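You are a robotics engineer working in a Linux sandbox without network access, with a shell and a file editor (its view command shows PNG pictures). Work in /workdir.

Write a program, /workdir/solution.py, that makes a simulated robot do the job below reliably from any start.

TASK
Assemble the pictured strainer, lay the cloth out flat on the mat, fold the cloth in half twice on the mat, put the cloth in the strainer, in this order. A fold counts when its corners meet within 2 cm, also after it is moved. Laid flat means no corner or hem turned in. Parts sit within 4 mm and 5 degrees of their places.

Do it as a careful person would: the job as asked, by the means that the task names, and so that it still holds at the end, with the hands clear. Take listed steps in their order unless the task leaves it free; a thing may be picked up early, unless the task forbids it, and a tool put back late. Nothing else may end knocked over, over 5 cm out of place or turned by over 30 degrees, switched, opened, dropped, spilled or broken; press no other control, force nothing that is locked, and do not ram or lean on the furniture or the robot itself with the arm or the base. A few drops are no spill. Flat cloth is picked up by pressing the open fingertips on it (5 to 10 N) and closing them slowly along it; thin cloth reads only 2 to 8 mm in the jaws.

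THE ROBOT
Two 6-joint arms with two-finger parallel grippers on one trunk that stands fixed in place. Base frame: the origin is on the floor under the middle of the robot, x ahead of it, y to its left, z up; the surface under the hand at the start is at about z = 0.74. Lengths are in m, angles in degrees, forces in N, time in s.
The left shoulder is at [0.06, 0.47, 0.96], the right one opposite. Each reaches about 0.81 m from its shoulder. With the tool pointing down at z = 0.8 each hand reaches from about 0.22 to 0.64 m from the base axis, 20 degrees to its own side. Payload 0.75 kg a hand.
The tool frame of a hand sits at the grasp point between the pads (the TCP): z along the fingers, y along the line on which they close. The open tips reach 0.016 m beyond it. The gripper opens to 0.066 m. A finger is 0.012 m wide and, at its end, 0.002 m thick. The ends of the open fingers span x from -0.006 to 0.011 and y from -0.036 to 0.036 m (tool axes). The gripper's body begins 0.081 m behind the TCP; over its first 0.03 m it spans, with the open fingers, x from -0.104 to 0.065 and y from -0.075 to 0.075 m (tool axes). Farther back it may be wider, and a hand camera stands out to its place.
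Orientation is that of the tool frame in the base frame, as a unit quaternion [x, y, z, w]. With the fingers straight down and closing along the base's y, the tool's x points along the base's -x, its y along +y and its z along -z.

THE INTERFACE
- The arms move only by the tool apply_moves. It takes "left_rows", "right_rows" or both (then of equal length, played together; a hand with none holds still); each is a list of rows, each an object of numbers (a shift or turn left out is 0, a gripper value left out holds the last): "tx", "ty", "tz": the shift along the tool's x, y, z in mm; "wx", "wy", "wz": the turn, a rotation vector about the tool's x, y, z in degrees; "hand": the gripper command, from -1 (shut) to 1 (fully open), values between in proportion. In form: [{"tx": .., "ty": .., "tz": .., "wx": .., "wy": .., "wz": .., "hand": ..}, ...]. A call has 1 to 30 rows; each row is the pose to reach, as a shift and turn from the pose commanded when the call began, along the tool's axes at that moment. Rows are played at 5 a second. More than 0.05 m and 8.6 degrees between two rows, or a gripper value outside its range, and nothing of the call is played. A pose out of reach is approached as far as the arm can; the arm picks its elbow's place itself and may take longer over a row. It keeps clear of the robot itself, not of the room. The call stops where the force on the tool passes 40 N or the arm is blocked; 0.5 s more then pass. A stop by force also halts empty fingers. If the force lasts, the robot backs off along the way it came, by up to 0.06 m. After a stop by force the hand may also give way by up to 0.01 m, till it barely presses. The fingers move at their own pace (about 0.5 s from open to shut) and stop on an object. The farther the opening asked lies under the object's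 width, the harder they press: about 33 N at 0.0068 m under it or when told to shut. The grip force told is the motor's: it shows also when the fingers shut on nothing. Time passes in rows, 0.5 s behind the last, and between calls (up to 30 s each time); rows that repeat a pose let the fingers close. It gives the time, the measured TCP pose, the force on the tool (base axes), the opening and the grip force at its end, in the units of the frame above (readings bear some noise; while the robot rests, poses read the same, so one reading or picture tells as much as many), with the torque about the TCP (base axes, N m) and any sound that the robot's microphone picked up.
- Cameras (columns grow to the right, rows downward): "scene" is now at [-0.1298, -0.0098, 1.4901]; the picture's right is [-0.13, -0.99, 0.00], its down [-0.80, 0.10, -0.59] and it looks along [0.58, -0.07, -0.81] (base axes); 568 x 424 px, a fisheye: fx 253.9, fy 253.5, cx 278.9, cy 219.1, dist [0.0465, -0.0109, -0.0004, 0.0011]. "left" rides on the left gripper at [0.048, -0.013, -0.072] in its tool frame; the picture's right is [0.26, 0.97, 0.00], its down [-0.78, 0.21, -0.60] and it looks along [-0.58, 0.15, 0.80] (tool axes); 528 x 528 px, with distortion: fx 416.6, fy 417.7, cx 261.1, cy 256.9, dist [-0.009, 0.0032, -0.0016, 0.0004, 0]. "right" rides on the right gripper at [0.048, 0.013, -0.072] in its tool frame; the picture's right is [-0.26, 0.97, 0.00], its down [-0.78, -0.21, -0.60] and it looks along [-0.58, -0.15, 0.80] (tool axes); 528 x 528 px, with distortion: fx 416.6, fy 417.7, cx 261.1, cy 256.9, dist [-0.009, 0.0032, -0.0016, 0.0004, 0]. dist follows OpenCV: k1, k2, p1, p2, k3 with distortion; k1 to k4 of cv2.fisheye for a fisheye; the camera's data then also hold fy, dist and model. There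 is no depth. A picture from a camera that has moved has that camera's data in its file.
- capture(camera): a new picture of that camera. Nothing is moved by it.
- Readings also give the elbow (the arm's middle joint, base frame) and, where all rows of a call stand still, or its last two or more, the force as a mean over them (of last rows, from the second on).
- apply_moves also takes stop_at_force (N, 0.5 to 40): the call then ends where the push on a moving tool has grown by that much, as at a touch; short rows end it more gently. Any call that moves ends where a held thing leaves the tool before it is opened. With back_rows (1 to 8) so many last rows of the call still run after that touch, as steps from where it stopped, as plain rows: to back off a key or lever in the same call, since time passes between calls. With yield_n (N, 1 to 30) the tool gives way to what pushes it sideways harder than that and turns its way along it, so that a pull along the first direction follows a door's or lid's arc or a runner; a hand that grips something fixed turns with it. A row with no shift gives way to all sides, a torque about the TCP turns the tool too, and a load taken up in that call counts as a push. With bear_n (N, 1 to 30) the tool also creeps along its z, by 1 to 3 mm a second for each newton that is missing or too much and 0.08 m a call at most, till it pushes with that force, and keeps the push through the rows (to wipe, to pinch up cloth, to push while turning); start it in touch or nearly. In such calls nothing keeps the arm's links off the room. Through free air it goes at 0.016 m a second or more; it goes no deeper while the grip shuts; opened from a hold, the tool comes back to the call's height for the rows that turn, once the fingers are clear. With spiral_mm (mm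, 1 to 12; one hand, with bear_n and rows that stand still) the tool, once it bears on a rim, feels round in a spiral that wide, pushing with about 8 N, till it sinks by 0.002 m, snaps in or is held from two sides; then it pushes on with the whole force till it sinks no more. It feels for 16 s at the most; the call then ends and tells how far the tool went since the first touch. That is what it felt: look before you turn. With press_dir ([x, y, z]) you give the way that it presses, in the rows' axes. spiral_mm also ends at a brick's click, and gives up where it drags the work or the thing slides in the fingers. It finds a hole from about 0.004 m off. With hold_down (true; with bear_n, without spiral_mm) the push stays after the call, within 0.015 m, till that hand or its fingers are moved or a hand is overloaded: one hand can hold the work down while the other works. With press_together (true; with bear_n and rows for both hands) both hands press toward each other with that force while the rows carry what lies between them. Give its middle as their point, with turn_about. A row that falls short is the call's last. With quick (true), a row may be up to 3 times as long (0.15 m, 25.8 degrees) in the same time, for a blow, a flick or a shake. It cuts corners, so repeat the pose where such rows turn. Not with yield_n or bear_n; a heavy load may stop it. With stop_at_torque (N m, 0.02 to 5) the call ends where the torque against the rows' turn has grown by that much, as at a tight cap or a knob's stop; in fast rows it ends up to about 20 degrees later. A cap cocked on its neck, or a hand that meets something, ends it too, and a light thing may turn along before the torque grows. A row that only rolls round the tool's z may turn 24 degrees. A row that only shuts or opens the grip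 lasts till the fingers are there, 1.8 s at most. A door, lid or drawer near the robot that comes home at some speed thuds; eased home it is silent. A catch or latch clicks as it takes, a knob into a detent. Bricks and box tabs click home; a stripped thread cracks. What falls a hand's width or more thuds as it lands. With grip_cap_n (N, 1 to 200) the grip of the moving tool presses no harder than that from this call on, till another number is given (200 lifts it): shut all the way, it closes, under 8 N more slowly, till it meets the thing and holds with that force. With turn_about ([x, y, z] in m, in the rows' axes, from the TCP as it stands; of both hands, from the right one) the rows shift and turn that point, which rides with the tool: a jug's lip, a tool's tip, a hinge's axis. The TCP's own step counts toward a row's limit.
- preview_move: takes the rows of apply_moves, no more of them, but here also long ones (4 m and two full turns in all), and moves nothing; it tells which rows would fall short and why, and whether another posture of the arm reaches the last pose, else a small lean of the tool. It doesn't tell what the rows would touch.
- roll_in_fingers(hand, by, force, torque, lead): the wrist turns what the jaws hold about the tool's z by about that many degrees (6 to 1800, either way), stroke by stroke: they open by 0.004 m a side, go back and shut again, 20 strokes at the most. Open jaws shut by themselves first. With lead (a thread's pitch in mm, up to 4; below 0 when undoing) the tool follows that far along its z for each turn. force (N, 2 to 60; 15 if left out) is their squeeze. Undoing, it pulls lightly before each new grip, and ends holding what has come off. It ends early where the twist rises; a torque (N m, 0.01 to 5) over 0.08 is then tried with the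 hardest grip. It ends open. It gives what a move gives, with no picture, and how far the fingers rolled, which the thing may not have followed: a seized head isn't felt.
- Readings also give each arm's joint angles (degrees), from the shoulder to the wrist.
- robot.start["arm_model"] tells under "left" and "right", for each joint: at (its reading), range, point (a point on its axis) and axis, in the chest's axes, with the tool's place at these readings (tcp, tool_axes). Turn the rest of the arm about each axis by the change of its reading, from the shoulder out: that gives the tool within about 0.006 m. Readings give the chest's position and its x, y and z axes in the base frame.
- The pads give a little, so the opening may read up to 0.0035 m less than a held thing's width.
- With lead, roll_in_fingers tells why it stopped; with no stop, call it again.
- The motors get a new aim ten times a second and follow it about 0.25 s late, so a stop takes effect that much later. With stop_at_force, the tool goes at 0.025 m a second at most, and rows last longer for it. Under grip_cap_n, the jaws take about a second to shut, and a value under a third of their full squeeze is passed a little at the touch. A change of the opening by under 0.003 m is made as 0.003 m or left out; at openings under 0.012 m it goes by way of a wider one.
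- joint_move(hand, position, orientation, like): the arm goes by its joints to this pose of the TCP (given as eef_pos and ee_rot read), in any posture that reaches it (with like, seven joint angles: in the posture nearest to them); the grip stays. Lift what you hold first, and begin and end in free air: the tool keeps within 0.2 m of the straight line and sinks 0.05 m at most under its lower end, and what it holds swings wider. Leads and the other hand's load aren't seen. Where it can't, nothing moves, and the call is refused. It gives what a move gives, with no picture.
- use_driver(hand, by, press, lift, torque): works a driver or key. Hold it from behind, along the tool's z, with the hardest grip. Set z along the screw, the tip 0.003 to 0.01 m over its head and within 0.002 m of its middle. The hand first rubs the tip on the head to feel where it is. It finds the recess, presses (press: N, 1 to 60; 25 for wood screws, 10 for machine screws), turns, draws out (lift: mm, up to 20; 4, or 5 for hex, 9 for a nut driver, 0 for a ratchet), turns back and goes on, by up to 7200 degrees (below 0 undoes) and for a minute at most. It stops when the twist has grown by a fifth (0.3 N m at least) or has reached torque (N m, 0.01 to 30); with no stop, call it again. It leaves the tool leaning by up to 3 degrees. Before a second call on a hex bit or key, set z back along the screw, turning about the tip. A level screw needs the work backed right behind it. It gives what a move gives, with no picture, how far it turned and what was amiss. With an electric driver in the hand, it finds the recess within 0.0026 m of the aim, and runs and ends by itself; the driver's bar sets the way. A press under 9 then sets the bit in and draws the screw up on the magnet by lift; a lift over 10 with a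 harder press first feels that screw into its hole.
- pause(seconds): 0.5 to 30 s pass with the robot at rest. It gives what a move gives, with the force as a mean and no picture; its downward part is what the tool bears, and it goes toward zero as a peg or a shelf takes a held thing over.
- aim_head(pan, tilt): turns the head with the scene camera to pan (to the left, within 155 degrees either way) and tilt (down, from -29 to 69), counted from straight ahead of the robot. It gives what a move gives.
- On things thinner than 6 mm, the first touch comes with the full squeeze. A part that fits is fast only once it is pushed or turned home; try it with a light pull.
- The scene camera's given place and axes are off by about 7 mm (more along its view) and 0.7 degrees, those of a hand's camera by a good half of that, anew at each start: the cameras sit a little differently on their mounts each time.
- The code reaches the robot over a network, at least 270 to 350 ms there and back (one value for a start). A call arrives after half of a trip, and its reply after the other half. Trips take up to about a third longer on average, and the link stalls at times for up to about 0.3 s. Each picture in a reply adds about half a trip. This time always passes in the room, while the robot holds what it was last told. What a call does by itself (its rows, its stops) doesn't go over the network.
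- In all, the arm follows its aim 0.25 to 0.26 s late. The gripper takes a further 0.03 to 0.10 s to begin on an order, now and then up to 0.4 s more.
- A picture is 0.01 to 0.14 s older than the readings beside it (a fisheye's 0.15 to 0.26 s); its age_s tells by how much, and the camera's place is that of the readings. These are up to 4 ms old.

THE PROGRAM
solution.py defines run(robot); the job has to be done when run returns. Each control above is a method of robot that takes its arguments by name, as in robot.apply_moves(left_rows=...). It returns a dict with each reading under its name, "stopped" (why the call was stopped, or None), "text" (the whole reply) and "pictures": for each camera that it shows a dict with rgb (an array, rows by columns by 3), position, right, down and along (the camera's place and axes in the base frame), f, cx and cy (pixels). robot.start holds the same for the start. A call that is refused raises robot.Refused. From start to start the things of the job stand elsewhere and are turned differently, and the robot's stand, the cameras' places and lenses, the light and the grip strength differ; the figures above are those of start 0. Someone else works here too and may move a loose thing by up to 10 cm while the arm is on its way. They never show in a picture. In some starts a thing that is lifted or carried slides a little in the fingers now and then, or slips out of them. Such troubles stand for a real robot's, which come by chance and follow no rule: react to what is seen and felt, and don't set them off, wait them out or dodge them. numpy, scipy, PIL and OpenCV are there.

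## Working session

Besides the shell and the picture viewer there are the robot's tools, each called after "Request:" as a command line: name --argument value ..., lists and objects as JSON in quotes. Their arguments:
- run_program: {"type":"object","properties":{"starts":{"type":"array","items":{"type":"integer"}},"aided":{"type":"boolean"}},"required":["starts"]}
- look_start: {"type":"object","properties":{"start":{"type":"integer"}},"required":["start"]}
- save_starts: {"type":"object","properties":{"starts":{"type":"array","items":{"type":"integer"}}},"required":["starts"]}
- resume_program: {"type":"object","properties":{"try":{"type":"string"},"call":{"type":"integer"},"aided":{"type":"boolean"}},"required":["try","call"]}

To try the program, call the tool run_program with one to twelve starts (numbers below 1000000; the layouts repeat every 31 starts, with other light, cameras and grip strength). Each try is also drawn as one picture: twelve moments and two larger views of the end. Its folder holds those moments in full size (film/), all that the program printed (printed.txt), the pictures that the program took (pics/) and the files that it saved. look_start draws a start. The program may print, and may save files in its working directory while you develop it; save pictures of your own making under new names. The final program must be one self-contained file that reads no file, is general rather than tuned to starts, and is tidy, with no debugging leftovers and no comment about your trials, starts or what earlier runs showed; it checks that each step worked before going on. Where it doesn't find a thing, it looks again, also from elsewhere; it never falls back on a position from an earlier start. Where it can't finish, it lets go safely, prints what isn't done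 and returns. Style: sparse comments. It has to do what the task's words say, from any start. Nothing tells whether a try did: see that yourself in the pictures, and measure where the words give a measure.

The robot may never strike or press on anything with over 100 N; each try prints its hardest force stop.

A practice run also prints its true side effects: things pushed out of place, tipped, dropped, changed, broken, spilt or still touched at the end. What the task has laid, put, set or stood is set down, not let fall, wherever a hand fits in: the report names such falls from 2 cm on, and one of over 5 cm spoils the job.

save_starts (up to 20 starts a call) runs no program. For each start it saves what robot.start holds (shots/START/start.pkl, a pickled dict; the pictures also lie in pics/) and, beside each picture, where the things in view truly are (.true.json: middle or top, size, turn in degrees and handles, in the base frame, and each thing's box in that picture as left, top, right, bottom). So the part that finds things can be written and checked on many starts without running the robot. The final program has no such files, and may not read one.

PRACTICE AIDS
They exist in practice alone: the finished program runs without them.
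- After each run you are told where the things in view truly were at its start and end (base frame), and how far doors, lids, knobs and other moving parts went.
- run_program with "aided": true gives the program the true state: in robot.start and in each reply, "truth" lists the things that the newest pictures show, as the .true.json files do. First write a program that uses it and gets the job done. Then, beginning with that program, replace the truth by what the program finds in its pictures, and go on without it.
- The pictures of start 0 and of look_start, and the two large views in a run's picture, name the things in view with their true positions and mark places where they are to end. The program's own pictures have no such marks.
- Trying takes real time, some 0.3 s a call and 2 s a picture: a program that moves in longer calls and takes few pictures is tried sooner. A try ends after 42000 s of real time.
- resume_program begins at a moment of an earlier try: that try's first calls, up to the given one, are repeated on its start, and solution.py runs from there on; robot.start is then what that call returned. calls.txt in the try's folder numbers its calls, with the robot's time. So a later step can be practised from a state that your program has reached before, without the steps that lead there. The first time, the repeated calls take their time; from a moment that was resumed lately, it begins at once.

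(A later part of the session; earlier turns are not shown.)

```bash
cd /workdir && cat src/78_fold.py
```

```text
# ---------------------------------------------------------------- folding and stowing the cloth

HALF_SIDE, PLEAT = 0.138, 0.015
# A pinch takes only the top layer, so layers are clamped from the side: how far along and in from their corner, and what the jaws then read.
INSET, BITE = 0.03, 0.024
TWO_LAYERS, FOUR_LAYERS = 0.002, 0.0033
# The lower fingertip's way at the mat's edge: how far inward, how high above the table, and the opening.
SETTING = [(-0.03, 0.15, 0.046), (-0.003, 0.012, 0.046), (0, 0, 0.046)]
SHUTTING = [(0.004 * s, 0.006 + 0.009 * s, 0.046 * (1 - s)) for s in (0, 0.3, 0.6, 0.8, 1)]
# Where the other hand may bear on the cloth to push it there: how far along and in from the clamp.
PUSHES = np.array([(0.026, 0.08), (0.024, 0.092), (0.022, 0.105), (0.022, 0.115), (0.01, 0.115)])
Push = collections.namedtuple('Push', 'origin shift swing offsets')
# The hands' routes, and the edges of the lower half that each hand's camera expects: a point, the way out across it, and a weight.
Turnover = collections.namedtuple('Turnover', 'routes edges')
OPEN_FINGERS = Shape([[(-12, -48, -30), (12, 48, 16)]], None, spacing=15)
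# Lean, pitch and skew of a hand that reaches in from its side.
ATTITUDES = np.array(list(itertools.product(range(10, 61, 5), range(-20, 41, 5), range(-45, 46, 5))), float)
ARC = np.array([0.08, 0.19, 0.32, 0.46, 0.6, 0.74, 0.87, 0.975, 1])


def landing(end, way, length, drag):
    """A way for the fingertips that lays hanging cloth down so that it trails behind them."""
    s = np.linspace(0, 1, 8)[:, None]
    path = end - way * (length + drag) * (1 - s) + UP * (length - 0.004) * (1 - 0.25 * s - 0.75 * s ** 2.5)
    return [path[0] + UP * 0.03, *path]


def arc(first, last):
    return first + (last - first) * ARC[:, None] + np.sin(np.pi * ARC)[:, None] * UP * 0.105


def sideways(arm, point, roll, lean, pitch, skew):
    """The pose of a hand that reaches in from its side, with the fingers above each other, rolled over away from the robot."""
    R = spin(-arm.side * skew) @ tool_down(0, lean, -90 * arm.side) @ turn(-UP * arm.side * np.radians(roll)) @ turn([0, np.radians(pitch), 0])
    return pose(point - R[:, 2] * TIP, R)


def finger_at(arm, tip, width, lean, skew):
    """The sideways pose in which the lower fingertip is at tip."""
    T = sideways(arm, tip, 0, lean, 0, skew)
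    return shifted(T, T[:3, 1] * np.sign(T[2, 1]) * (width / 2 + 0.002))


def open_hand_gap(T, other):
    ends = apply(other.tool(), [[0, y * (other.width / 2 + 0.003), TIP] for y in (1, -1)])
    return min(hand_gap(T, other.tool()), OPEN_FINGERS.distance(T, ends))


def edge_offset(view, point, way, limit):
    """How far beyond the point on the mat, going that way, the cloth ends; at most limit either way."""
    offsets = np.arange(-limit, limit, 0.0005)
    pale = view.sample(paleness(view), view.project(at(point, MAT_TOP + 0.003) + np.outer(offsets, way)))
    return offsets[np.argmax(np.cumsum(pale - 0.2))]


def is_folded(sight, times, ease):
    """Whether the footprint is that of the cloth folded once or twice with its edges together, give or take ease."""
    if not sight.found:
        return False
    _, sides, stray = sight.rectangle(0.5)
    dbg('folded?', times, sight.area, np.round(sides * 1000), stray)  # DBG
    short, long = np.sort(sides).reshape(2, 2)
    if times == 1:
        return np.abs(short - 0.1375).max() < 0.0095 + ease and np.abs(long - 0.277).max() < 0.016 + ease and stray < 0.0155 + ease
    return np.abs(sides - 0.1405).max() < 0.0125 + ease and stray < 0.0135 + ease


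class Laundry(Spreading):
    def __init__(self, rig, mat, sieve):
        super().__init__(rig, mat, sieve)
        # The strip's open near corner lies by the mat's left edge, and its far end in both arms' reach.
        self.strip_heading = -9 - 140 * self.middle[1]
        self.strip_place = self.middle + [-0.008, MAT_HALF - 0.012 - (spin(self.strip_heading) @ [INSET - HALF_SIDE, HALF_SIDE / 2, 0])[1], 0]
        self.packet_place = self.middle + [-0.085, MAT_HALF - 0.085, 0]
        # Where the free corners of the folded cloth were left.
        self.loose = None
        self.last_seen = None

    def see(self, place, radius):
        self.last_seen = self.find(place, radius)
        dbg_layers('seen', self)  # DBG
        return self.last_seen

    def find_strainer(self):
        rig, known = self.rig, self.sieve
        for lean in (-18, 0):
            views = rig.look_at(rig.right, known[:3, 3] + UP * 0.036, 0, lean, 0.38, -0.2)
            seen = find_sieve(views, known[:3, 3], known[2, 3]) if views else None
            if seen is not None:
                dbg('strainer', mm(difference(seen, known)))  # DBG
                self.note_strainer(pose(seen[:3, 3], spin(wrap(heading(seen[:, 0]) - heading(known[:, 0]), 90)) @ known[:3, :3]))
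                return True
        return False

    # ------------------------------------------------------------ sliding and clamping

    def sliding_route(self, arm, spot, place, swing, yaw):
        """Cost and poses that draw the open fingertips from the spot to the place, turning them by swing."""
        poses, cost, lean, joints = [], 0, 0, None
        for share in np.linspace(0, 1, 3 + int(abs(swing) / 25)):
            for lean in sorted(range(-48, 49, 4), key=lambda a: abs(a) + 0.5 * abs(a - lean)):
                T = standing(at(spot + (place - spot) * share ** (1 + abs(swing) / 90), MAT_TOP + 0.004), tool_down(yaw + swing * share, lean), 0)
                q = arm.reach(T, margin=3)
                if (q is not None and (joints is None or np.abs(q - joints).max() < 1) and self.crowding(T) < 0.5
                        and all(open_hand_gap(T, other) > 0.008 for other in self.rig.holding)):
                    break
            else:
                return np.inf, arm, None
            poses, cost, joints = poses + [T], cost + abs(lean), q
        return cost, arm, poses

    def slide(self, origin, shift, swing, offsets=np.zeros((1, 3))):
        """Shift the folded cloth and turn it about the origin, with a free hand at the first of the offsets that it reaches."""
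        for offset in offsets:
            options = (self.sliding_route(arm, origin + offset, origin + shift + spin(swing) @ offset, swing, yaw)
                       for arm in self.rig.arms if arm not in self.rig.holding for yaw in range(0, 360, 20))
            for cost, arm, poses in sorted(options, key=lambda option: option[0]):
                if poses and self.way_up({arm: poses[0]}) and self.way_up({arm: poses[-1]}):
                    dbg('slide', arm.name, cost, offset, shift, swing, np.round(poses[-1][:3, 0], 1))  # DBG
                    return self.drag({arm: poses}, FULL_OPEN)
        return False

    def scoop_route(self, quad, inset, overlap, radius=np.inf):
        """Poses that set the left hand's lower finger on the table beside the mat, inset from the cloth's near left corner, and shut the hand.

        Also returns the hand's skew, and the slide that makes the cloth overlap the finger, on a curve of that radius.
        """
        arm, out, along = self.rig.left, self.mat[:3, 1], unit(quad[3] - quad[0])
        rim, inward, wanted = quad[0] + along * inset, spin(-90) @ along, np.degrees(0.028 / radius) - heading(along)
        for lean, skew in sorted(itertools.product((55, 50, 45), range(0, 36, 5)), key=lambda a: abs(a[1] - wanted) - 3 * a[0]):
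            gap = (MAT_HALF + 0.003 + 0.007 * np.sin(np.radians(skew)) - (rim - self.middle) @ out) / (-inward @ out)
            poses = [finger_at(arm, at(rim + inward * (depth - gap), TABLE + z), width, lean, skew) for depth, z, width in SETTING + SHUTTING]
            if all(arm.reach(T, margin=2) is not None and self.crowding(T) < 0.9 for T in poses):
                dbg('scoop', lean, skew, wanted, gap, tips(poses[-1]), np.degrees(arm.reach(poses[-1], margin=2)).round())  # DBG
                length = gap + overlap
                return poses, skew, Push(rim, -inward * length, -np.degrees(length / radius), PUSHES @ [along, inward])
        raise Failed('the hand does not reach the mat\'s edge')

    def squeeze(self, route, marks):
        arm = self.rig.left
        path = self.rig.lines({arm: route}, 0.05)[arm]
        return self.rig.play({arm: path}, {arm: np.interp(np.linspace(0, len(marks) - 1, len(path)), range(len(marks)), [mark[2] for mark in marks])})

    def back_out(self, route):
        rig = self.rig
        rig.holding = [arm for arm in rig.holding if arm is rig.right]
        self.squeeze(route[-2:len(SETTING) - 1:-1], SHUTTING[-2::-1])
        rig.move(rig.left, shifted(route[len(SETTING)], [0, 0.045, 0.004]), step=0.012)

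    def scoop(self, route, push, least):
        """The right hand slides the cloth off the mat's edge onto the left one's lower finger. That hand shuts, and keeps what reads as all layers.

        Returns its picture from before it shut, or None.
        """
        rig, left = self.rig, self.rig.left
        rig.go({left: route[0]}, SETTING[0][2])
        rig.move(left, route[1], step=0.02)
        rig.settle([left], 0.001, 0.7, 3)
        rig.holding = [left]
        done = rig.move(left, route[2], step=0.004) and rig.move(left, route[2], force=-3 * UP)
        dbg('set', mm(difference(left.tool(), route[2])), dbg_lower_tip(left))  # DBG
        done = done and self.slide(*push)
        dbg_layers('pushed', self)  # DBG
        view = rig.look(left)
        done = done and self.squeeze(route[len(SETTING):], SHUTTING) and left.width > least
        dbg_layers('clamped', self); dbg_bite(self, left)  # DBG
        return view if done else self.back_out(route)

    def rolling_route(self, arm, start, points, rolls, leans, skews):
        """Sideways poses through the points, as near to the wanted attitudes as the arm and the strainer allow, or None."""
        poses, attitude, joints = [], np.array([leans[0], 0, skews[0]]), arm.reach(start, margin=-3)
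        for point, roll, lean, skew in zip(points, rolls, leans, skews):
            costs = np.abs(ATTITUDES - [lean, 0, skew]).sum(1) + ((ATTITUDES - attitude) ** 2).sum(1) / 25
            for attitude in ATTITUDES[np.argsort(costs)[:700]]:
                T = sideways(arm, point, roll, *attitude)
                q = arm.reach(T, margin=2) if self.crowding(T) < 0.7 else None
                if q is not None and q[4] > 0.3 and (joints is None or np.abs(q - joints).max() < 1.3):
                    break
            else:
                dbg('no side pose', arm.name, point, roll)  # DBG
                return None
            dbg('side', arm.name, point, int(roll), attitude, np.degrees(q).round()) if os.environ.get('LEGS') else None  # DBG
            poses, joints = poses + [T], q
        return poses

    def unclamp(self, arm, route):
        """Open a little on the way to the first pose, draw the fingers out to the second, and rise through the rest."""
        rig = self.rig
        dbg_layers('laid', self)  # DBG
        rig.holding = []
        path = rig.lines({arm: route[:1]}, 0.003)[arm]
        rig.play({arm: path}, {arm: np.linspace(0, 0.016, len(path) + 1)[1:]})
        dbg_layers('opened', self)  # DBG
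        rig.move(arm, route[1], step=0.008)
        rig.move(arm, *route[2:], step=0.018)
        dbg_layers('released', self)  # DBG

    # ------------------------------------------------------------ first fold

    def fold_once(self, sight, strip):
        """Lift the cloth by a pleat in each hand, so that both halves hang, and lay it down with the fold toward the robot."""
        rig, quad = self.rig, sight.rectangle()[0]
        ends = [near + unit(far - near) * min(norm(far - near) / 2, HALF_SIDE) for near, far in (quad[[0, 3]], quad[[1, 2]])]
        along, middle = unit(ends[0] - ends[1]), np.mean(ends, 0)
        pinches = {arm: Pinch(end - along * arm.side * 0.025, heading(along) + 90, 0.04) for arm, end in zip(rig.arms, ends)}
        path = landing(strip - AWAY * (SIDE / 4 - PLEAT) + UP * 0.009, -AWAY, HALF_SIDE - PLEAT, 0.025)
        path = [middle + UP * 0.04, *np.linspace(at(middle, path[0][2]), path[0], 4), *path[1:]]
        swings = np.clip((np.arange(len(path)) - 1) / 3, 0, 1) * wrap(90 - heading(along))
        routes = {arm: [p + spin(s) @ (pinch.spot - middle) for p, s in zip(path, swings)] for arm, pinch in pinches.items()}
        turns = dict.fromkeys(pinches, swings)
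        poses = self.choose(pinches, routes, turns)[1]
        if not poses:
            raise Failed('the hands do not reach across the cloth')
        dbg_mark(self, quad)  # DBG
        if not (self.pinch(pinches, poses) and self.carry(part(routes, 0, 2), step=0.018) and self.carry(part(routes, 2, 5), part(turns, 2, 5), 0.018)):
            return False
        rig.rest(0.8)
        dbg_layers('lifted', self)  # DBG
        return self.lay(part(routes, 5), -AWAY, SWEEP)

    # ------------------------------------------------------------ second fold

    def strip_errors(self, quad):
        """How far the strip must be shifted and turned to lie in its place, with the fold to the right."""
        lengthwise = max(quad[0] + quad[3] - quad[1] - quad[2], quad[2] + quad[3] - quad[0] - quad[1], key=norm)
        return at(self.strip_place - quad.mean(0), 0), (self.strip_heading - heading(lengthwise) + 45) % 180 - 45

    def turn_strip(self, sight):
        quad = sight.quad()
        middle, (shift, swing) = quad.mean(0), self.strip_errors(quad)
        shares = np.linspace(0, 1, int(abs(swing) / 15) + 3)
        dbg('turn strip', mm(shift), swing)  # DBG
        for length in np.copysign(0.075, swing - 25) * np.array([1, -1]):
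            offset = spin(self.strip_heading - swing) @ [length, -0.025, 0]
            with contextlib.suppress(Failed):
                return self.draw({self.rig.left: middle - offset, self.rig.right: middle + offset}, middle + np.outer(shares, shift), swing * shares)
        return self.slide(middle, shift, swing)

    def corner_route(self, start, skew, end, along):
        """Poses that roll the corner in the left hand over along the strip and lay it down at the end, and then take the hand away."""
        last, s = at(end, MAT_TOP + 0.016), np.minimum(ARC / ARC[-2], 1)
        away = [last + spin(90) @ along * out + UP * z for out, z in ((-0.003, 0.005), (0.026, 0.006), (0.032, 0.03), (0.032, 0.07), (0.032, 0.11))]
        leans, skews = [60] * 6 + [55, 50, 50, 50, 50, 45, 40, 35], skew - 2 * (skew + heading(along)) * np.r_[s, [1] * 5]
        # Just before the end, the hand turns its camera toward the far hem.
        skews[len(ARC) - 3:len(ARC) - 1] -= [10, 20]
        for roll in (180, 165, 150):
            rolls = roll * np.r_[s + 0.08 * np.sin(2 * np.pi * s), 1, 1, 0.9, 0.8, 0.7]
            route = self.rolling_route(self.rig.left, start, [*arc(tips(start), last), *away], rolls, leans, skews)
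            if route:
                dbg('turnover', roll, int(skews[-1]), -90 - int(heading(route[-6][:3, 2])), int(norm(upright(route[-6])[0])), last)  # DBG
                return route
        raise Failed('the hands do not reach across the cloth')

    def pinch_fold(self, view, expected, skew):
        """While the left hand holds its corner, the right one pinches the hem by the fold. Returns how both are to turn the cloth over."""
        (left, right), sight = self.rig.arms, self.look(expected.mean(0), 0.17)
        if not sight.found:
            return None
        quad, held = sight.fitted(expected), left.tool(left.goal)
        clamp, along = tips(held), unit(quad[2] + quad[3] - quad[0] - quad[1])
        out = spin(90) @ along
        hem, width = INSET + edge_offset(view, clamp - along * INSET - out * 0.005, -along, 0.009), (clamp - quad[1]) @ out
        travel, spot = along * (2 * HALF_SIDE - 2 * hem), clamp + along * (0.025 - hem) + out * (0.016 - width)
        dbg('pulled', mm(quad - [0, self.middle[1], 0])[:, :2].tolist(), mm(quad[1] - expected[1])[:2], mm([along, out] @ (clamp - quad[1])), heading(expected[3] - expected[0]), heading(along)); dbg_cloth('pulled', self)  # DBG
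        dbg('hem', hem, 'width', width)  # DBG
        if abs(width - 0.116) > 0.014:
            return None
        end = clamp + travel
        route = self.corner_route(held, skew, end, along)
        pinches = {right: Pinch(spot, heading(along), 0.034, 0.014, slack=15, creep=0.005)}
        points = arc(at(spot, MAT_TOP + 0.013), at(spot + travel + out * 0.004, MAT_TOP + 0.014))
        # Taut cloth leaves the lower half alone, but it must be slack when it is let go.
        points[-1] += out * 0.007
        poses = self.choose(pinches, {right: points})[1]
        planned = poses and self.pinch(pinches, poses) and self.plan({right: right.tool(right.goal)}, {right: points})[1]
        dbg_layers('both', self)  # DBG
        edges = {left: [(end + along * (hem + 0.004) - out * 0.015, along, 1), (end + (along + out) * 0.015, out, 0.5)],
                 right: [(end + along * 0.01 - out * (width + 0.006), -out, 0.5)]}
        return planned and Turnover({left: route} | planned, edges)

    def turn_over(self, routes, edges):
        """Stop just short of the end, where each hand's camera finds an edge of the lower half, and come down on that."""
        rig, (left, right), last = self.rig, self.rig.arms, len(ARC) - 1
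        if not (rig.follow(part(routes, 0, last), 0.014) and left.width > EMPTY):
            return False
        views = {arm: rig.look(arm) for arm in edges}
        shift = sum(way * weight * edge_offset(views[arm], point, way, 0.015) for arm in edges for point, way, weight in edges[arm])
        dbg('aim', mm([edge_offset(views[arm], point, way, 0.015) for arm in edges for point, way, weight in edges[arm]])); dbg_layers('hover', self)  # DBG
        routes = {arm: [shifted(T, shift) for T in route[last:]] for arm, route in routes.items()}
        if not rig.follow(part(routes, 0, 1), 0.01):
            return False
        rig.settle(rig.arms, 0.002, 1, 1)
        dbg_layers('over', self)  # DBG
        rig.play({right: [right.goal] * 3}, {right: [0.01, 0.02, 0.03]})
        T = routes[right][0]
        rig.move(right, standing(at(tips(T), MAT_TOP + 0.005), T[:3, :3], 0.03), step=0.004, force=-3 * UP)
        self.unclamp(left, routes[left][1:])
        self.withdraw([right])
        return True

    def fold_again(self, sight, least):
        """Clamp the strip's open near corner, pinch the other near corner, and lay both on the far ones."""
        quad, turnover = sight.quad(), None
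        clamp, skew, push = self.scoop_route(quad, INSET, 0.013, 0.2)
        view = self.scoop(clamp, push, least)
        if not view:
            return False
        with contextlib.suppress(Failed):
            turnover = self.pinch_fold(view, push.origin + push.shift + (quad - push.origin) @ spin(push.swing).T, skew)
        return self.turn_over(*turnover) if turnover else self.back_out(clamp)

    def pat(self, sight, arm, corner, depth=0.02, slide=0):
        """Press the folded cloth down that far in from its free corners, and slide it away from them, which unrolls the lowest."""
        quad = sight.quad()
        outward = unit(quad[corner] - quad.mean(0))
        return self.smooth({arm: Pinch(quad[corner] - outward * (depth + slide), heading(outward), 0, -slide, slack=90, press=5)}, 0.013)

    def fold_twice(self, sight, ease):
        """Returns the sight of the folded cloth, or None if it has to be laid flat again."""
        strip = self.place - AWAY * 0.03
        done = self.attempt(self.fold_once, sight, strip)
        sight = self.see(strip, 0.17 if done else 0.19)
        self.loose, tolerance = sight.quad()[3] if done else None, 0.8
        for rounds in range(7):
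            if not is_folded(sight, 1, max(ease, 0.003) if rounds else ease):
                break
            shift, swing = self.strip_errors(sight.quad())
            dbg('strip errors', mm(shift), swing)  # DBG
            if max(abs(shift[0]) / 0.015, abs(shift[1] - 0.002 * swing) / 0.009, abs(swing) / 5) < tolerance:
                done, tolerance = self.attempt(self.fold_again, sight, TWO_LAYERS - ease / 20), 0.6
                sight = self.see(sight.middle + toward(self.strip_heading) * 0.068 + [0, 0.02, 0], 0.12) if done else self.see(sight.middle, 0.17)
            else:
                self.attempt(self.turn_strip, sight)
                sight, tolerance = self.see(self.strip_place, 0.17), tolerance + 0.2
            self.loose = sight.quad()[3]
        if sight.area > 0.36:
            return None
        self.attempt(self.pat, sight, self.rig.left, 3)
        return self.see(sight.middle, 0.12)

    # ------------------------------------------------------------ stowing

    def ways_into_sieve(self, start, skew, inset):
        """The left hand's route that hangs the cloth up with its free corners to the right, and the right hand's that takes it there into the sieve."""
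        (left, right), first, aloft = self.rig.arms, tips(start), np.array([0.43, 0.04, 1.0])
        s = np.linspace(0, 1, 7)[1:]
        up = self.rolling_route(left, start, first + (aloft - first) * np.c_[s ** 2, s ** 2, s], 90 * s ** 2, 55 - 35 * s, skew * (1 - s))
        if not up:
            raise Failed('the hand does not get the cloth up')
        taken = sideways(right, apply(up[-1], [inset - BITE, 0, TIP + 0.015]), 90, 55, 0, 0)
        slant = wrap(heading(self.sieve[:, 0]), 90)
        way = toward(slant - 135)
        path = landing(self.sieve[:3, 3] + way * 0.052 + UP * (MESH_HEIGHT + 0.018), way, 0.157, 0.02)
        points = [*np.linspace(tips(taken), path[0] + UP * 0.02, 5)[1:], *path[1:]]
        points += [path[-1] + way * out + UP * z for out, z in ((-0.002, 0.004), (0.032, 0.017), (0.038, 0.04), (0.038, 0.11))]
        s = np.clip(np.arange(1, len(points) + 1) / 4, 0, 1)
        # In this attitude the cloth bends across its diagonal, which does not shift the layers on each other.
        down = self.rolling_route(right, taken, points, 90 - 50 * s, 55 - 10 * s, slant * s)
        if not down:
            raise Failed('the hand does not reach into the strainer')
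        dbg('leans', [int(norm(upright(T)[0])) for T in up + down], int(heading(down[-5][:3, 2])), hand_gap(up[-1], taken))  # DBG
        return up, [taken, *down]

    def hand_over(self, taken, least):
        rig, (left, right) = self.rig, self.rig.arms
        rig.go({right: backed(taken, 0.06)})
        rig.settle(rig.arms, 0.002, 1, 2)
        dbg_layers('offered', self); dbg_bite(self, left)  # DBG
        if not (rig.move(right, taken, step=0.012) and rig.grip([right], 0) and right.width > least):
            dbg_layers('missed', self)  # DBG
            rig.grip([right], FULL_OPEN)
            rig.move(right, backed(taken, 0.06))
            rig.park(right)
            return False
        dbg_layers('clamped', self); dbg_bite(self, right)  # DBG
        rig.holding = [right]
        rig.grip([left], 0.03)
        rig.move(left, shifted(left.tool(left.goal), [0, 0.04, 0.04]), step=0.015)
        rig.park(left)
        return True

    def lift_into_sieve(self, sight, least):
        """Clamp the cloth by its stack of free corners, pass it to the right hand, and lay it into the sieve."""
        rig, inset = self.rig, 0.046
        clamp, skew, push = self.scoop_route(sight.quad(), inset, 0.016)
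        up, down = self.ways_into_sieve(clamp[-1], skew, inset)
        if not self.scoop(clamp, push, least):
            return False
        rig.park(rig.right)
        if not (rig.move(rig.left, *up, step=0.018) and self.hand_over(down[0], least) and rig.move(rig.right, *down[1:5], step=0.018)):
            return False
        rig.rest(0.8)
        dbg_layers('hung', self)  # DBG
        if not (self.has_cloth() and rig.move(rig.right, *down[5:-4], step=0.016) and self.has_cloth()):
            return False
        self.unclamp(rig.right, down[-4:])
        return True

    def stow(self, sight, ease):
        """Bring the folded cloth to the mat's left edge, free corners first, and lift it into the sieve. True if it was let go there."""
        tolerance = 0.8
        for rounds in range(8):
            quad = sight.quad()
            middle, self.loose = quad.mean(0), min(quad, key=lambda p: norm(p - self.loose))
            if not is_folded(sight, 2, max(ease, 0.003) if rounds else ease):
                return False
            shift, swing = at(self.packet_place - middle, 0), wrap(135 - heading(self.loose - middle))
            dbg('packet errors', mm(shift), swing)  # DBG
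            if max(norm(shift) / 0.013, abs(swing) / 7) < tolerance:
                if self.attempt(self.lift_into_sieve, sight, FOUR_LAYERS - ease / 20):
                    return True
                tolerance = 0.6
            elif self.attempt(self.slide, middle, shift, swing):
                self.loose, middle, tolerance = self.packet_place + spin(swing) @ (self.loose - middle), self.packet_place, tolerance + 0.2
            sight = self.see(middle, 0.12)
        return False

    def lies_in_sieve(self):
        sight = self.see(self.sieve[:3, 3], 0.12)
        is_folded(sight, 2, 0)  # DBG
        if square_distance(self.sieve, sight.outline).max() < 0.108:
            for depth, slide in ((0.07, 0.018), (0.02, 0)):
                self.attempt(self.pat, sight, self.rig.right, 1, depth, slide)
                sight = self.see(self.sieve[:3, 3], 0.12)
            [self.rig.look_at(self.rig.right, sight.quad()[1] + [0.015, 0.015, 0.004], yaw, 0, 0.16, -0.2) for yaw in (15, 70)]  # DBG
        dbg('in sieve', square_distance(self.sieve, sight.outline).max(), sight.area, is_folded(sight, 2, 0))  # DBG
        return square_distance(self.sieve, sight.outline).max() < 0.108 and 0.19 < sight.area < 0.34
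```

```bash
cd /workdir && cat src/70_cloth.py
```

```text
# ---------------------------------------------------------------- handling the cloth

PRESS = 6.0
EMPTY = 0.0007
FIRM = 0.0014
LEANS = np.array([np.zeros(3)] + [toward(way) * size for size in range(4, 62, 4) for way in range(0, 360, 30)])
# The open fingertips close along a heading and meet at the spot, while the hand slides that way by so much.
# Slack is how far the heading may be changed; another try is made so much farther along it.
Pinch = collections.namedtuple('Pinch', 'spot closing opening slide slack creep press', defaults=(0, 0, 0, PRESS))
# Letting go: the hands' lean, how far they open, how far they then sweep on, and how far they rise while opening.
Release = collections.namedtuple('Release', 'lean opening sweep lift')
PLAIN, LOW, SWEEP = Release(0, 0.03, 0, 0), Release(0, 0.04, 0, -0.007), Release(30, 0.016, 0.028, 0.005)


def upright(T):
    """A tool's lean, as a rotation vector in degrees, and its orientation without it."""
    lean = unit(np.cross(T[:3, 2], UP)) * np.degrees(np.arccos(min(1, -T[2, 2])))
    return lean, turn(-np.radians(lean)) @ T[:3, :3]


def pairings(options):
    """Choices of one (cost, poses...) for each arm in which the arms keep apart: their costs and first poses, cheapest first."""
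    for choice in sorted(itertools.product(*options.values()), key=lambda c: sum(option[0] for option in c)):
        poses = {arm: option[1] for arm, option in zip(options, choice)}
        if len(choice) == 1 or (all(hand_gap(A, B) > 0.011 for A, B in zip(choice[0][1:], choice[1][1:]))
                                and arm_gap({arm: arm.reach(T, margin=-3) for arm, T in poses.items()}) > 0.008):
            yield sum(option[0] for option in choice), poses


def together(options):
    return next(pairings(options), (np.inf, None))


def part(routes, first, end=None):
    return {arm: route[first:end] for arm, route in routes.items()}


def stage(routes, index):
    return {arm: route[index] for arm, route in routes.items()}


def standing(point, R, opening):
    """The pose in which the lowest edge of the fingertips is as high as the point below their middle."""
    return pose(point + UP * (0.006 * abs(R[2, 0]) + opening / 2 * abs(R[2, 1])) - R[:, 2] * TIP, R)


class Handling:
    """Looking at, pinching, carrying and releasing cloth with one hand or both."""

    def __init__(self, rig, mat, sieve):
        self.rig, self.mat = rig, mat
        self.middle = mat[:3, 3]
        self.note_strainer(sieve)

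    def note_strainer(self, sieve):
        dish = sieve @ inverse(SIEVE_SEAT)
        self.sieve = sieve
        self.obstacles = [(DISH, dish), (SIEVE, sieve)] + [(RAIL, dish @ seat) for seat in RAIL_SEATS]

    def ground(self, p):
        if square_distance(self.sieve, p) < 0.101:
            return self.sieve[2, 3] + MESH_HEIGHT
        return MAT_TOP if square_distance(self.mat, p) < MAT_HALF else TABLE

    def crowding(self, T):
        """A cost for a hand close to the strainer, the table or what stands behind the mat; infinite if too close."""
        body = apply(T, HAND.points)
        low = body[body[:, 2] < 0.85]
        room = body[body[:, 0] > 0.22, 2].min(initial=1) - MAT_TOP + 0.005
        if len(low):
            room = min([room] + [shape.distance(S, low) for shape, S in self.obstacles])
        behind = body[body[:, 1] < self.middle[1] + 0.3] - self.middle
        beyond = (behind[:, 0] - MAT_HALF - 0.15 * behind[:, 2]).max(initial=0)
        return np.inf if room < 0.003 else 100 * (max(0, 0.012 - room) + beyond)

    # ------------------------------------------------------------ looking

    def viewpoints(self, arm, centre, radius, yaws):
        """Costs and poses from which the hand camera sees a circle on the table, steeply and whole."""
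        marks = centre + np.array([toward(way) * radius * size for way in range(0, 360, 30) for size in (0.6, 1)])
        found = []
        for yaw, lean, row in itertools.product(yaws, range(-18, 31, 6), (-0.2, -0.1, 0)):
            T = arm.viewpoint(centre, tool_down(yaw, lean), 0.12 + 1.7 * radius, row)
            if T[2, 3] > SAFE_HEIGHT + 0.05 and arm.reach(T, margin=4) is not None:
                own = apply(inverse(T @ arm.mount), marks)
                seen = View.sample(~arm.fingers, own[:, :2] / own[:, 2:] * arm.lens[0] + arm.lens[1])
                found.append((lean / 20 + 10 * (1 - seen.mean()) + self.crowding(T), T))
        return sorted(found, key=lambda option: option[0])[:20]

    def look(self, centre, radius=0.19):
        """Two pictures of the cloth's place: one from each free hand, or both from the hand that gets there."""
        centre = at(centre, self.ground(centre))
        options = {arm: self.viewpoints(arm, centre, radius, arm.bearing(centre) * np.array([1, 0.6, 0.2]))
                   for arm in self.rig.arms if arm not in self.rig.holding}
        options = {arm: found for arm, found in options.items() if found}
        if len(options) == 2 and abs(centre[1]) < 0.2 and together(options)[1]:
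            self.rig.go(together(options)[1])
            return Sight([self.rig.look(arm) for arm in options], centre, self.mat)
        views = []
        for arm in sorted(options, key=lambda arm: options[arm][0][0] - arm.side * centre[1] * 10)[:1]:
            turned = [] if self.rig.holding else -arm.side * np.array([55, 43])
            for found in (options[arm], self.viewpoints(arm, centre, radius, turned)):
                for _, T in found[:1]:
                    self.rig.go({arm: T})
                    views.append(self.rig.look(arm))
        if not views:
            raise Failed('no hand camera gets to see the cloth')
        return Sight(views, centre, self.mat)

    def find(self, guess=None, radius=0.19):
        """A sight of the whole cloth."""
        def places():
            if guess is not None:
                yield guess
            self.rig.park()
            yield from cloth_places(self.rig.look())
            yield from (self.middle + [dx, dy, 0] for dx, dy in ((0.08, 0.33), (0, 0), (-0.05, -0.325), (0, 0.55)))

        for place in places():
            with contextlib.suppress(Failed):
                sight = self.look(place, radius)
                if sight.found and not sight.whole:
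                    sight = self.look(sight.middle, 0.22)
                if sight.found:
                    return sight
        raise Failed('the cloth was not found')

    # ------------------------------------------------------------ planning

    def grips(self, arm, pinch, flip):
        """Costs and tool poses for the pinch, with the hand camera on one side of the closing line."""
        found, others = [], [other.tool(other.goal) for other in self.rig.holding]
        for swerve, lean in itertools.product(np.arange(-pinch.slack, pinch.slack + 1, 15), range(-44, 45, 4)):
            closing = pinch.closing + swerve
            end = standing(at(pinch.spot, self.ground(pinch.spot)), tool_down(closing + flip, lean), pinch.opening)
            T = shifted(end, -toward(pinch.closing) * pinch.slide)
            if all(arm.reach(S, margin=2) is not None for S in (T, backed(T, 0.05), end)) and all(hand_gap(T, S) > 0.015 for S in others):
                cost = abs(swerve) / 15 + abs(lean) / 20 + abs(wrap(closing + flip - arm.bearing(pinch.spot))) / 120 + self.crowding(T)
                found += [(cost, T, end)] * bool(cost < np.inf and self.crowding(end) < np.inf)
        return found

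    def holds(self, arm, point, before, swing, lean):
        """Costs and poses with the fingertips at point that follow the pose before, turned by swing and leaned as wanted."""
        leaned, R = upright(before)
        roll = arm.reach(before, margin=-3)[5]
        twists = (0, 9, -9) if abs(roll) > 2.6 else (0,)
        costs = norm(LEANS - lean) / 10 + (norm(LEANS - leaned) / 12) ** 2
        for i, twist in itertools.product(np.argsort(costs), twists):
            S = turn(np.radians(LEANS[i])) @ spin(swing + twist) @ R
            T = pose(point - S[:, 2] * TIP, S)
            joints = arm.reach(T, margin=2)
            if joints is not None and abs(joints[5] - roll) < 2.8 and self.crowding(T) < 2:
                yield costs[i] + abs(twist) / 10, T, nudged(before, difference(T, before) / 2)

    def plan(self, poses, routes, turns=None, lean=0):
        """Cost and routes of poses that take the fingertips through the points, turning them about the vertical by so many degrees."""
        begin = {arm: arm.reach(T, margin=-3) for arm, T in poses.items()}
        if any(q is None for q in begin.values()):
            return np.inf, None
        total, legs = 0, []
        for i in range(len(next(iter(routes.values())))):
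            for count in (1, 20, 90):
                cost, leg = together({arm: list(itertools.islice(self.holds(
                    arm, np.array(routes[arm][i], float), T, np.diff(turns[arm], prepend=0)[i] if turns else 0, lean), count))
                    for arm, T in poses.items()})
                if leg:
                    break
            else:
                dbg('no leg', i, [routes[arm][i] for arm in routes]) if os.environ.get('LEGS') else None  # DBG
                return np.inf, None
            total, poses, legs = total + cost, leg, legs + [leg]
        planned = {arm: [leg[arm] for leg in legs] for arm in poses}
        try:
            self.rig.lines(planned, 0.03, begin)
        except Failed:
            return np.inf, None
        return total / len(legs), planned

    def choose(self, pinches, routes=None, turns=None):
        """The cost and the poses of the best way to make the pinches and then follow the routes."""
        options = {(arm, flip): self.grips(arm, pinch, flip) for arm, pinch in pinches.items() for flip in (90, -90)}
        best = np.inf, None
        for flips in itertools.product((90, -90), repeat=len(pinches)):
            for cost, poses in itertools.islice(pairings({arm: options[arm, flip] for arm, flip in zip(pinches, flips)}), 0, 12, 4):
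                if cost < best[0] and self.way_up(poses):
                    cost += self.plan(poses, routes, turns)[0] if routes else 0
                    best = min(best, (cost, poses), key=lambda b: b[0])
                    if cost < np.inf:
                        break
        return best

    # ------------------------------------------------------------ touching

    def way_up(self, poses, sweep=np.zeros(3)):
        """Routes that take the hands from these poses, after a level sweep, up to a safe height."""
        routes = {}
        for arm, T in poses.items():
            p, back = tips(T) + sweep, at(-T[:3, 2], 0)
            routes[arm] = [p, p + back * 0.02 + UP * 0.035, at(p + back * 0.06, max(SAFE_HEIGHT, p[2] + 0.06))][0 if sweep.any() else 1:]
        return self.plan(poses, routes)[1]

    def come_down(self, poses, ends, openings):
        """Bring the hands from above, the way they would leave the poses, to the ends; a hand that has no part makes room."""
        rig, above = self.rig, self.way_up(poses)
        if not above:
            raise Failed('the hands do not get down to the cloth')
        if len(poses) + len(rig.holding) == 1:
            rig.park(rig.other(*poses))
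        rig.go(stage(above, -1), openings)
        return rig.follow({arm: [above[arm][0], T] for arm, T in ends.items()}, 0.025)

    def pinch(self, pinches, poses, least=FIRM, tries=3, most=FULL_OPEN):
        """Come down on the cloth and pinch it; a hand that gets too little tries again, wider. True if every hand holds some.

        A hand that reads more than most has caught several layers: it tries again, narrower.
        """
        rig, arms = self.rig, list(poses)
        self.come_down(poses, {arm: backed(T, 0.016) for arm, T in poses.items()}, {arm: pinches[arm].opening for arm in arms})
        rig.holding += arms
        for left in reversed(range(tries)):
            if rig.stopped or not self.gather(pinches, poses):
                return False
            if max(arm.width for arm in arms) > most:
                wider, most = -0.012, FULL_OPEN
            else:
                wider, arms = 0.012, [arm for arm in arms if arm.width < least]
            if not arms or not left:
                break
            pinches = {arm: pinches[arm]._replace(spot=pinches[arm].spot + toward(pinches[arm].closing) * pinches[arm].creep,
                                                  opening=min(pinches[arm].opening + wider, FULL_OPEN)) for arm in arms}
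            poses = {arm: shifted(poses[arm], toward(pinches[arm].closing) * pinches[arm].creep) for arm in arms}
            rig.follow({arm: [shifted(arm.tool(arm.goal), UP * 0.004)] for arm in arms}, widths=dict.fromkeys(arms, 0.02))
            rig.follow({arm: [backed(T, 0.016)] for arm, T in poses.items()}, 0.008, widths={arm: pinches[arm].opening for arm in arms})
        return self.has_cloth()

    def smooth(self, strokes, height):
        """Stroke outward over a corner with each shut hand, at that height, press it down and draw it on by the stroke's slide."""
        poses = self.choose(strokes)[1]
        if not poses:
            raise Failed('the hands do not reach the cloth\'s corners')
        begin = {arm: shifted(T, UP * height - toward(strokes[arm].closing) * 0.03) for arm, T in poses.items()}
        done = (self.come_down(begin, begin, 0.0) and self.rig.follow({arm: [shifted(T, UP * height)] for arm, T in poses.items()}, 0.008)
                and self.gather(strokes, poses))
        self.withdraw(list(poses))
        return done

    def drag(self, routes, opening):
        """Press the fingertips on the cloth at the first poses and draw it through the others, making up for the arms' lag."""
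        rig, arms, begin = self.rig, list(routes), stage(routes, 0)
        done = self.come_down(begin, {arm: shifted(T, UP * 0.016) for arm, T in begin.items()}, opening)
        rig.settle(arms, 0.002, 1, 2)
        lead = dict.fromkeys(arms, np.zeros(3))
        for i in [*range(len(routes[arms[0]])), -1]:
            poses = stage(routes, i)
            done = done and rig.follow({arm: [shifted(T, lead[arm])] for arm, T in poses.items()}, 0.008, forces=dict.fromkeys(arms, -4.5 * UP))
            lead = {arm: np.clip(lead[arm] + 0.5 * at(tips(T) - tips(arm.tool()), 0), -0.015, 0.015) for arm, T in poses.items()}
            dbg('drawn', i, [(mm(tips(arm.tool()) - tips(T)).tolist(), last_force(arm)) for arm, T in poses.items()]); dbg_layers('D', self)  # DBG
        rig.follow({arm: [shifted(arm.tool(), UP * z) for z in (0.002, 0.02)] for arm in arms}, 0.01)
        self.withdraw(arms)
        return done

    def draw(self, spots, middles, swings):
        """Draw the cloth with a shut hand on each spot, so that its middle passes through the points, turned by the swings."""
        pinches = {arm: Pinch(spot, heading(spot - middles[0]), 0, slack=90) for arm, spot in spots.items()}
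        points = {arm: [at(p + spin(s) @ (spot - middles[0]), MAT_TOP + 0.008) for p, s in zip(middles[1:], swings[1:])] for arm, spot in spots.items()}
        turns = dict.fromkeys(spots, swings[1:])
        poses = self.choose(pinches, points, turns)[1]
        if not poses:
            raise Failed('the hands do not reach across the cloth')
        routes = self.plan(poses, points, turns)[1]
        dbg('draw', [[int(norm(upright(T)[0])) for T in [poses[arm]] + route] for arm, route in routes.items()])  # DBG
        return self.drag({arm: [standing(at(tips(T), MAT_TOP + 0.002), T[:3, :3], 0.004) for T in [poses[arm]] + route] for arm, route in routes.items()}, 0.0)

    def gather(self, pinches, poses):
        """Press the open fingertips down and close them slowly."""
        rig, arms = self.rig, list(poses)
        rig.settle(arms, 0.002, 1, 2)
        if not rig.follow({arm: [shifted(T, -UP * 0.001)] for arm, T in poses.items()}, 0.006):
            return False
        rig.play({arm: [arm.goal] * 2 for arm in arms}, None, {arm: np.outer([0.5, 1], -pinches[arm].press * UP) for arm in arms})
        dbg('pressed', [(arm.name, mm(difference(arm.tool(), T)), last_force(arm), np.round(T[:3, 0], 1), int(norm(upright(T)[0]))) for arm, T in poses.items()])  # DBG
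        pinches[arms[0]].slide < 0 and dbg_layers('patted', self)  # DBG
        shares = np.linspace(0, 1, 6)[1:]
        slides = {arm: toward(pinches[arm].closing) * pinches[arm].slide for arm in arms}
        routes = {arm: [shifted(T, slides[arm] * s) for s in shares] for arm, T in poses.items()}
        forces = {arm: 50 * slides[arm] - pinches[arm].press * UP for arm in arms}
        widths = {arm: pinch.opening * (1 - shares) for arm, pinch in pinches.items()}
        done = rig.play(rig.lines(routes, 0.05), widths, forces)
        if not done and 'left the tool' in rig.stopped:
            # A first wrinkle that slips from between the fingers ends the call early.
            done = rig.follow(part(routes, -1), widths={arm: widths[arm][-1] for arm in arms}, forces=forces)
        dbg('pinched', [(arm.name, arm.width, mm(difference(arm.tool(), routes[arm][-1]))[:3]) for arm in arms], [round(pinches[arm].opening * 1000) for arm in arms])  # DBG
        return done

    def has_cloth(self):
        return not self.rig.stopped and all(arm.width > EMPTY for arm in self.rig.holding)

    def held_at(self):
        return {arm: tips(arm.tool(arm.goal)) for arm in self.rig.holding}

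    def carry(self, routes, turns=None, step=0.025, lean=0):
        """Take the fingertips through the routes. True if the cloth is still held at the end."""
        planned = self.plan({arm: arm.tool(arm.goal) for arm in routes}, routes, turns, lean)[1]
        if not planned:
            raise Failed('the hands do not reach the cloth\'s place')
        self.rig.follow(planned, step)
        return self.has_cloth()

    def release(self, style=PLAIN, way=np.zeros(3), keep=()):
        """Open while the hands move along way, which unrolls the pinched hem, and rise. The arms in keep hold on."""
        rig = self.rig
        poses, rig.holding = {arm: arm.tool(arm.goal) for arm in rig.holding if arm not in keep}, list(keep)
        way = way * (style.sweep > 0)
        ends = self.plan(poses, {arm: [tips(T) + way * style.opening / 2 + UP * style.lift] for arm, T in poses.items()})[1]
        paths = rig.lines({arm: [nudged(T, difference(ends[arm][0] if ends else T, T) * s) for s in (1 / 3, 2 / 3, 1)] for arm, T in poses.items()}, 0.05)
        rig.play(paths, {arm: np.linspace(0, style.opening, len(path) + 1)[1:] for arm, path in paths.items()})
        self.withdraw(list(poses), way * style.sweep)

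    def withdraw(self, arms, sweep=np.zeros(3)):
        poses = {arm: arm.tool(arm.goal) for arm in arms}
        straight = {arm: [shifted(T, UP * 0.1)] for arm, T in poses.items()}
        self.rig.follow(self.way_up(poses, sweep) or self.way_up(poses) or straight, 0.018)

    def put_down(self):
        """Lower whatever the hands still hold, and let go."""
        points = self.held_at()
        with contextlib.suppress(Failed):
            if max(p[2] for p in points.values()) > MAT_TOP + 0.03:
                low = {arm: np.clip(at(p, 0), self.middle + [-0.12, -0.12, 0.02], self.middle + [0.1, 0.35, 0.02]) for arm, p in points.items()}
                self.carry({arm: [at(low[arm], p[2]), low[arm]] for arm, p in points.items()})
        self.release()

    def attempt(self, step, *arguments):
        """Run a step; what it leaves in the hands is put down. True if it came to its end."""
        done = False
        dbg_time(); dbg('STEP', step.__name__)  # DBG
        with contextlib.suppress(Failed, self.rig.robot.Refused):
            step = dbg_trouble(step)  # DBG
            done = step(*arguments)
        if self.rig.holding:
            self.put_down()
        dbg('DONE', step.__name__, done, dbg_widths(self))  # DBG
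        return done
```

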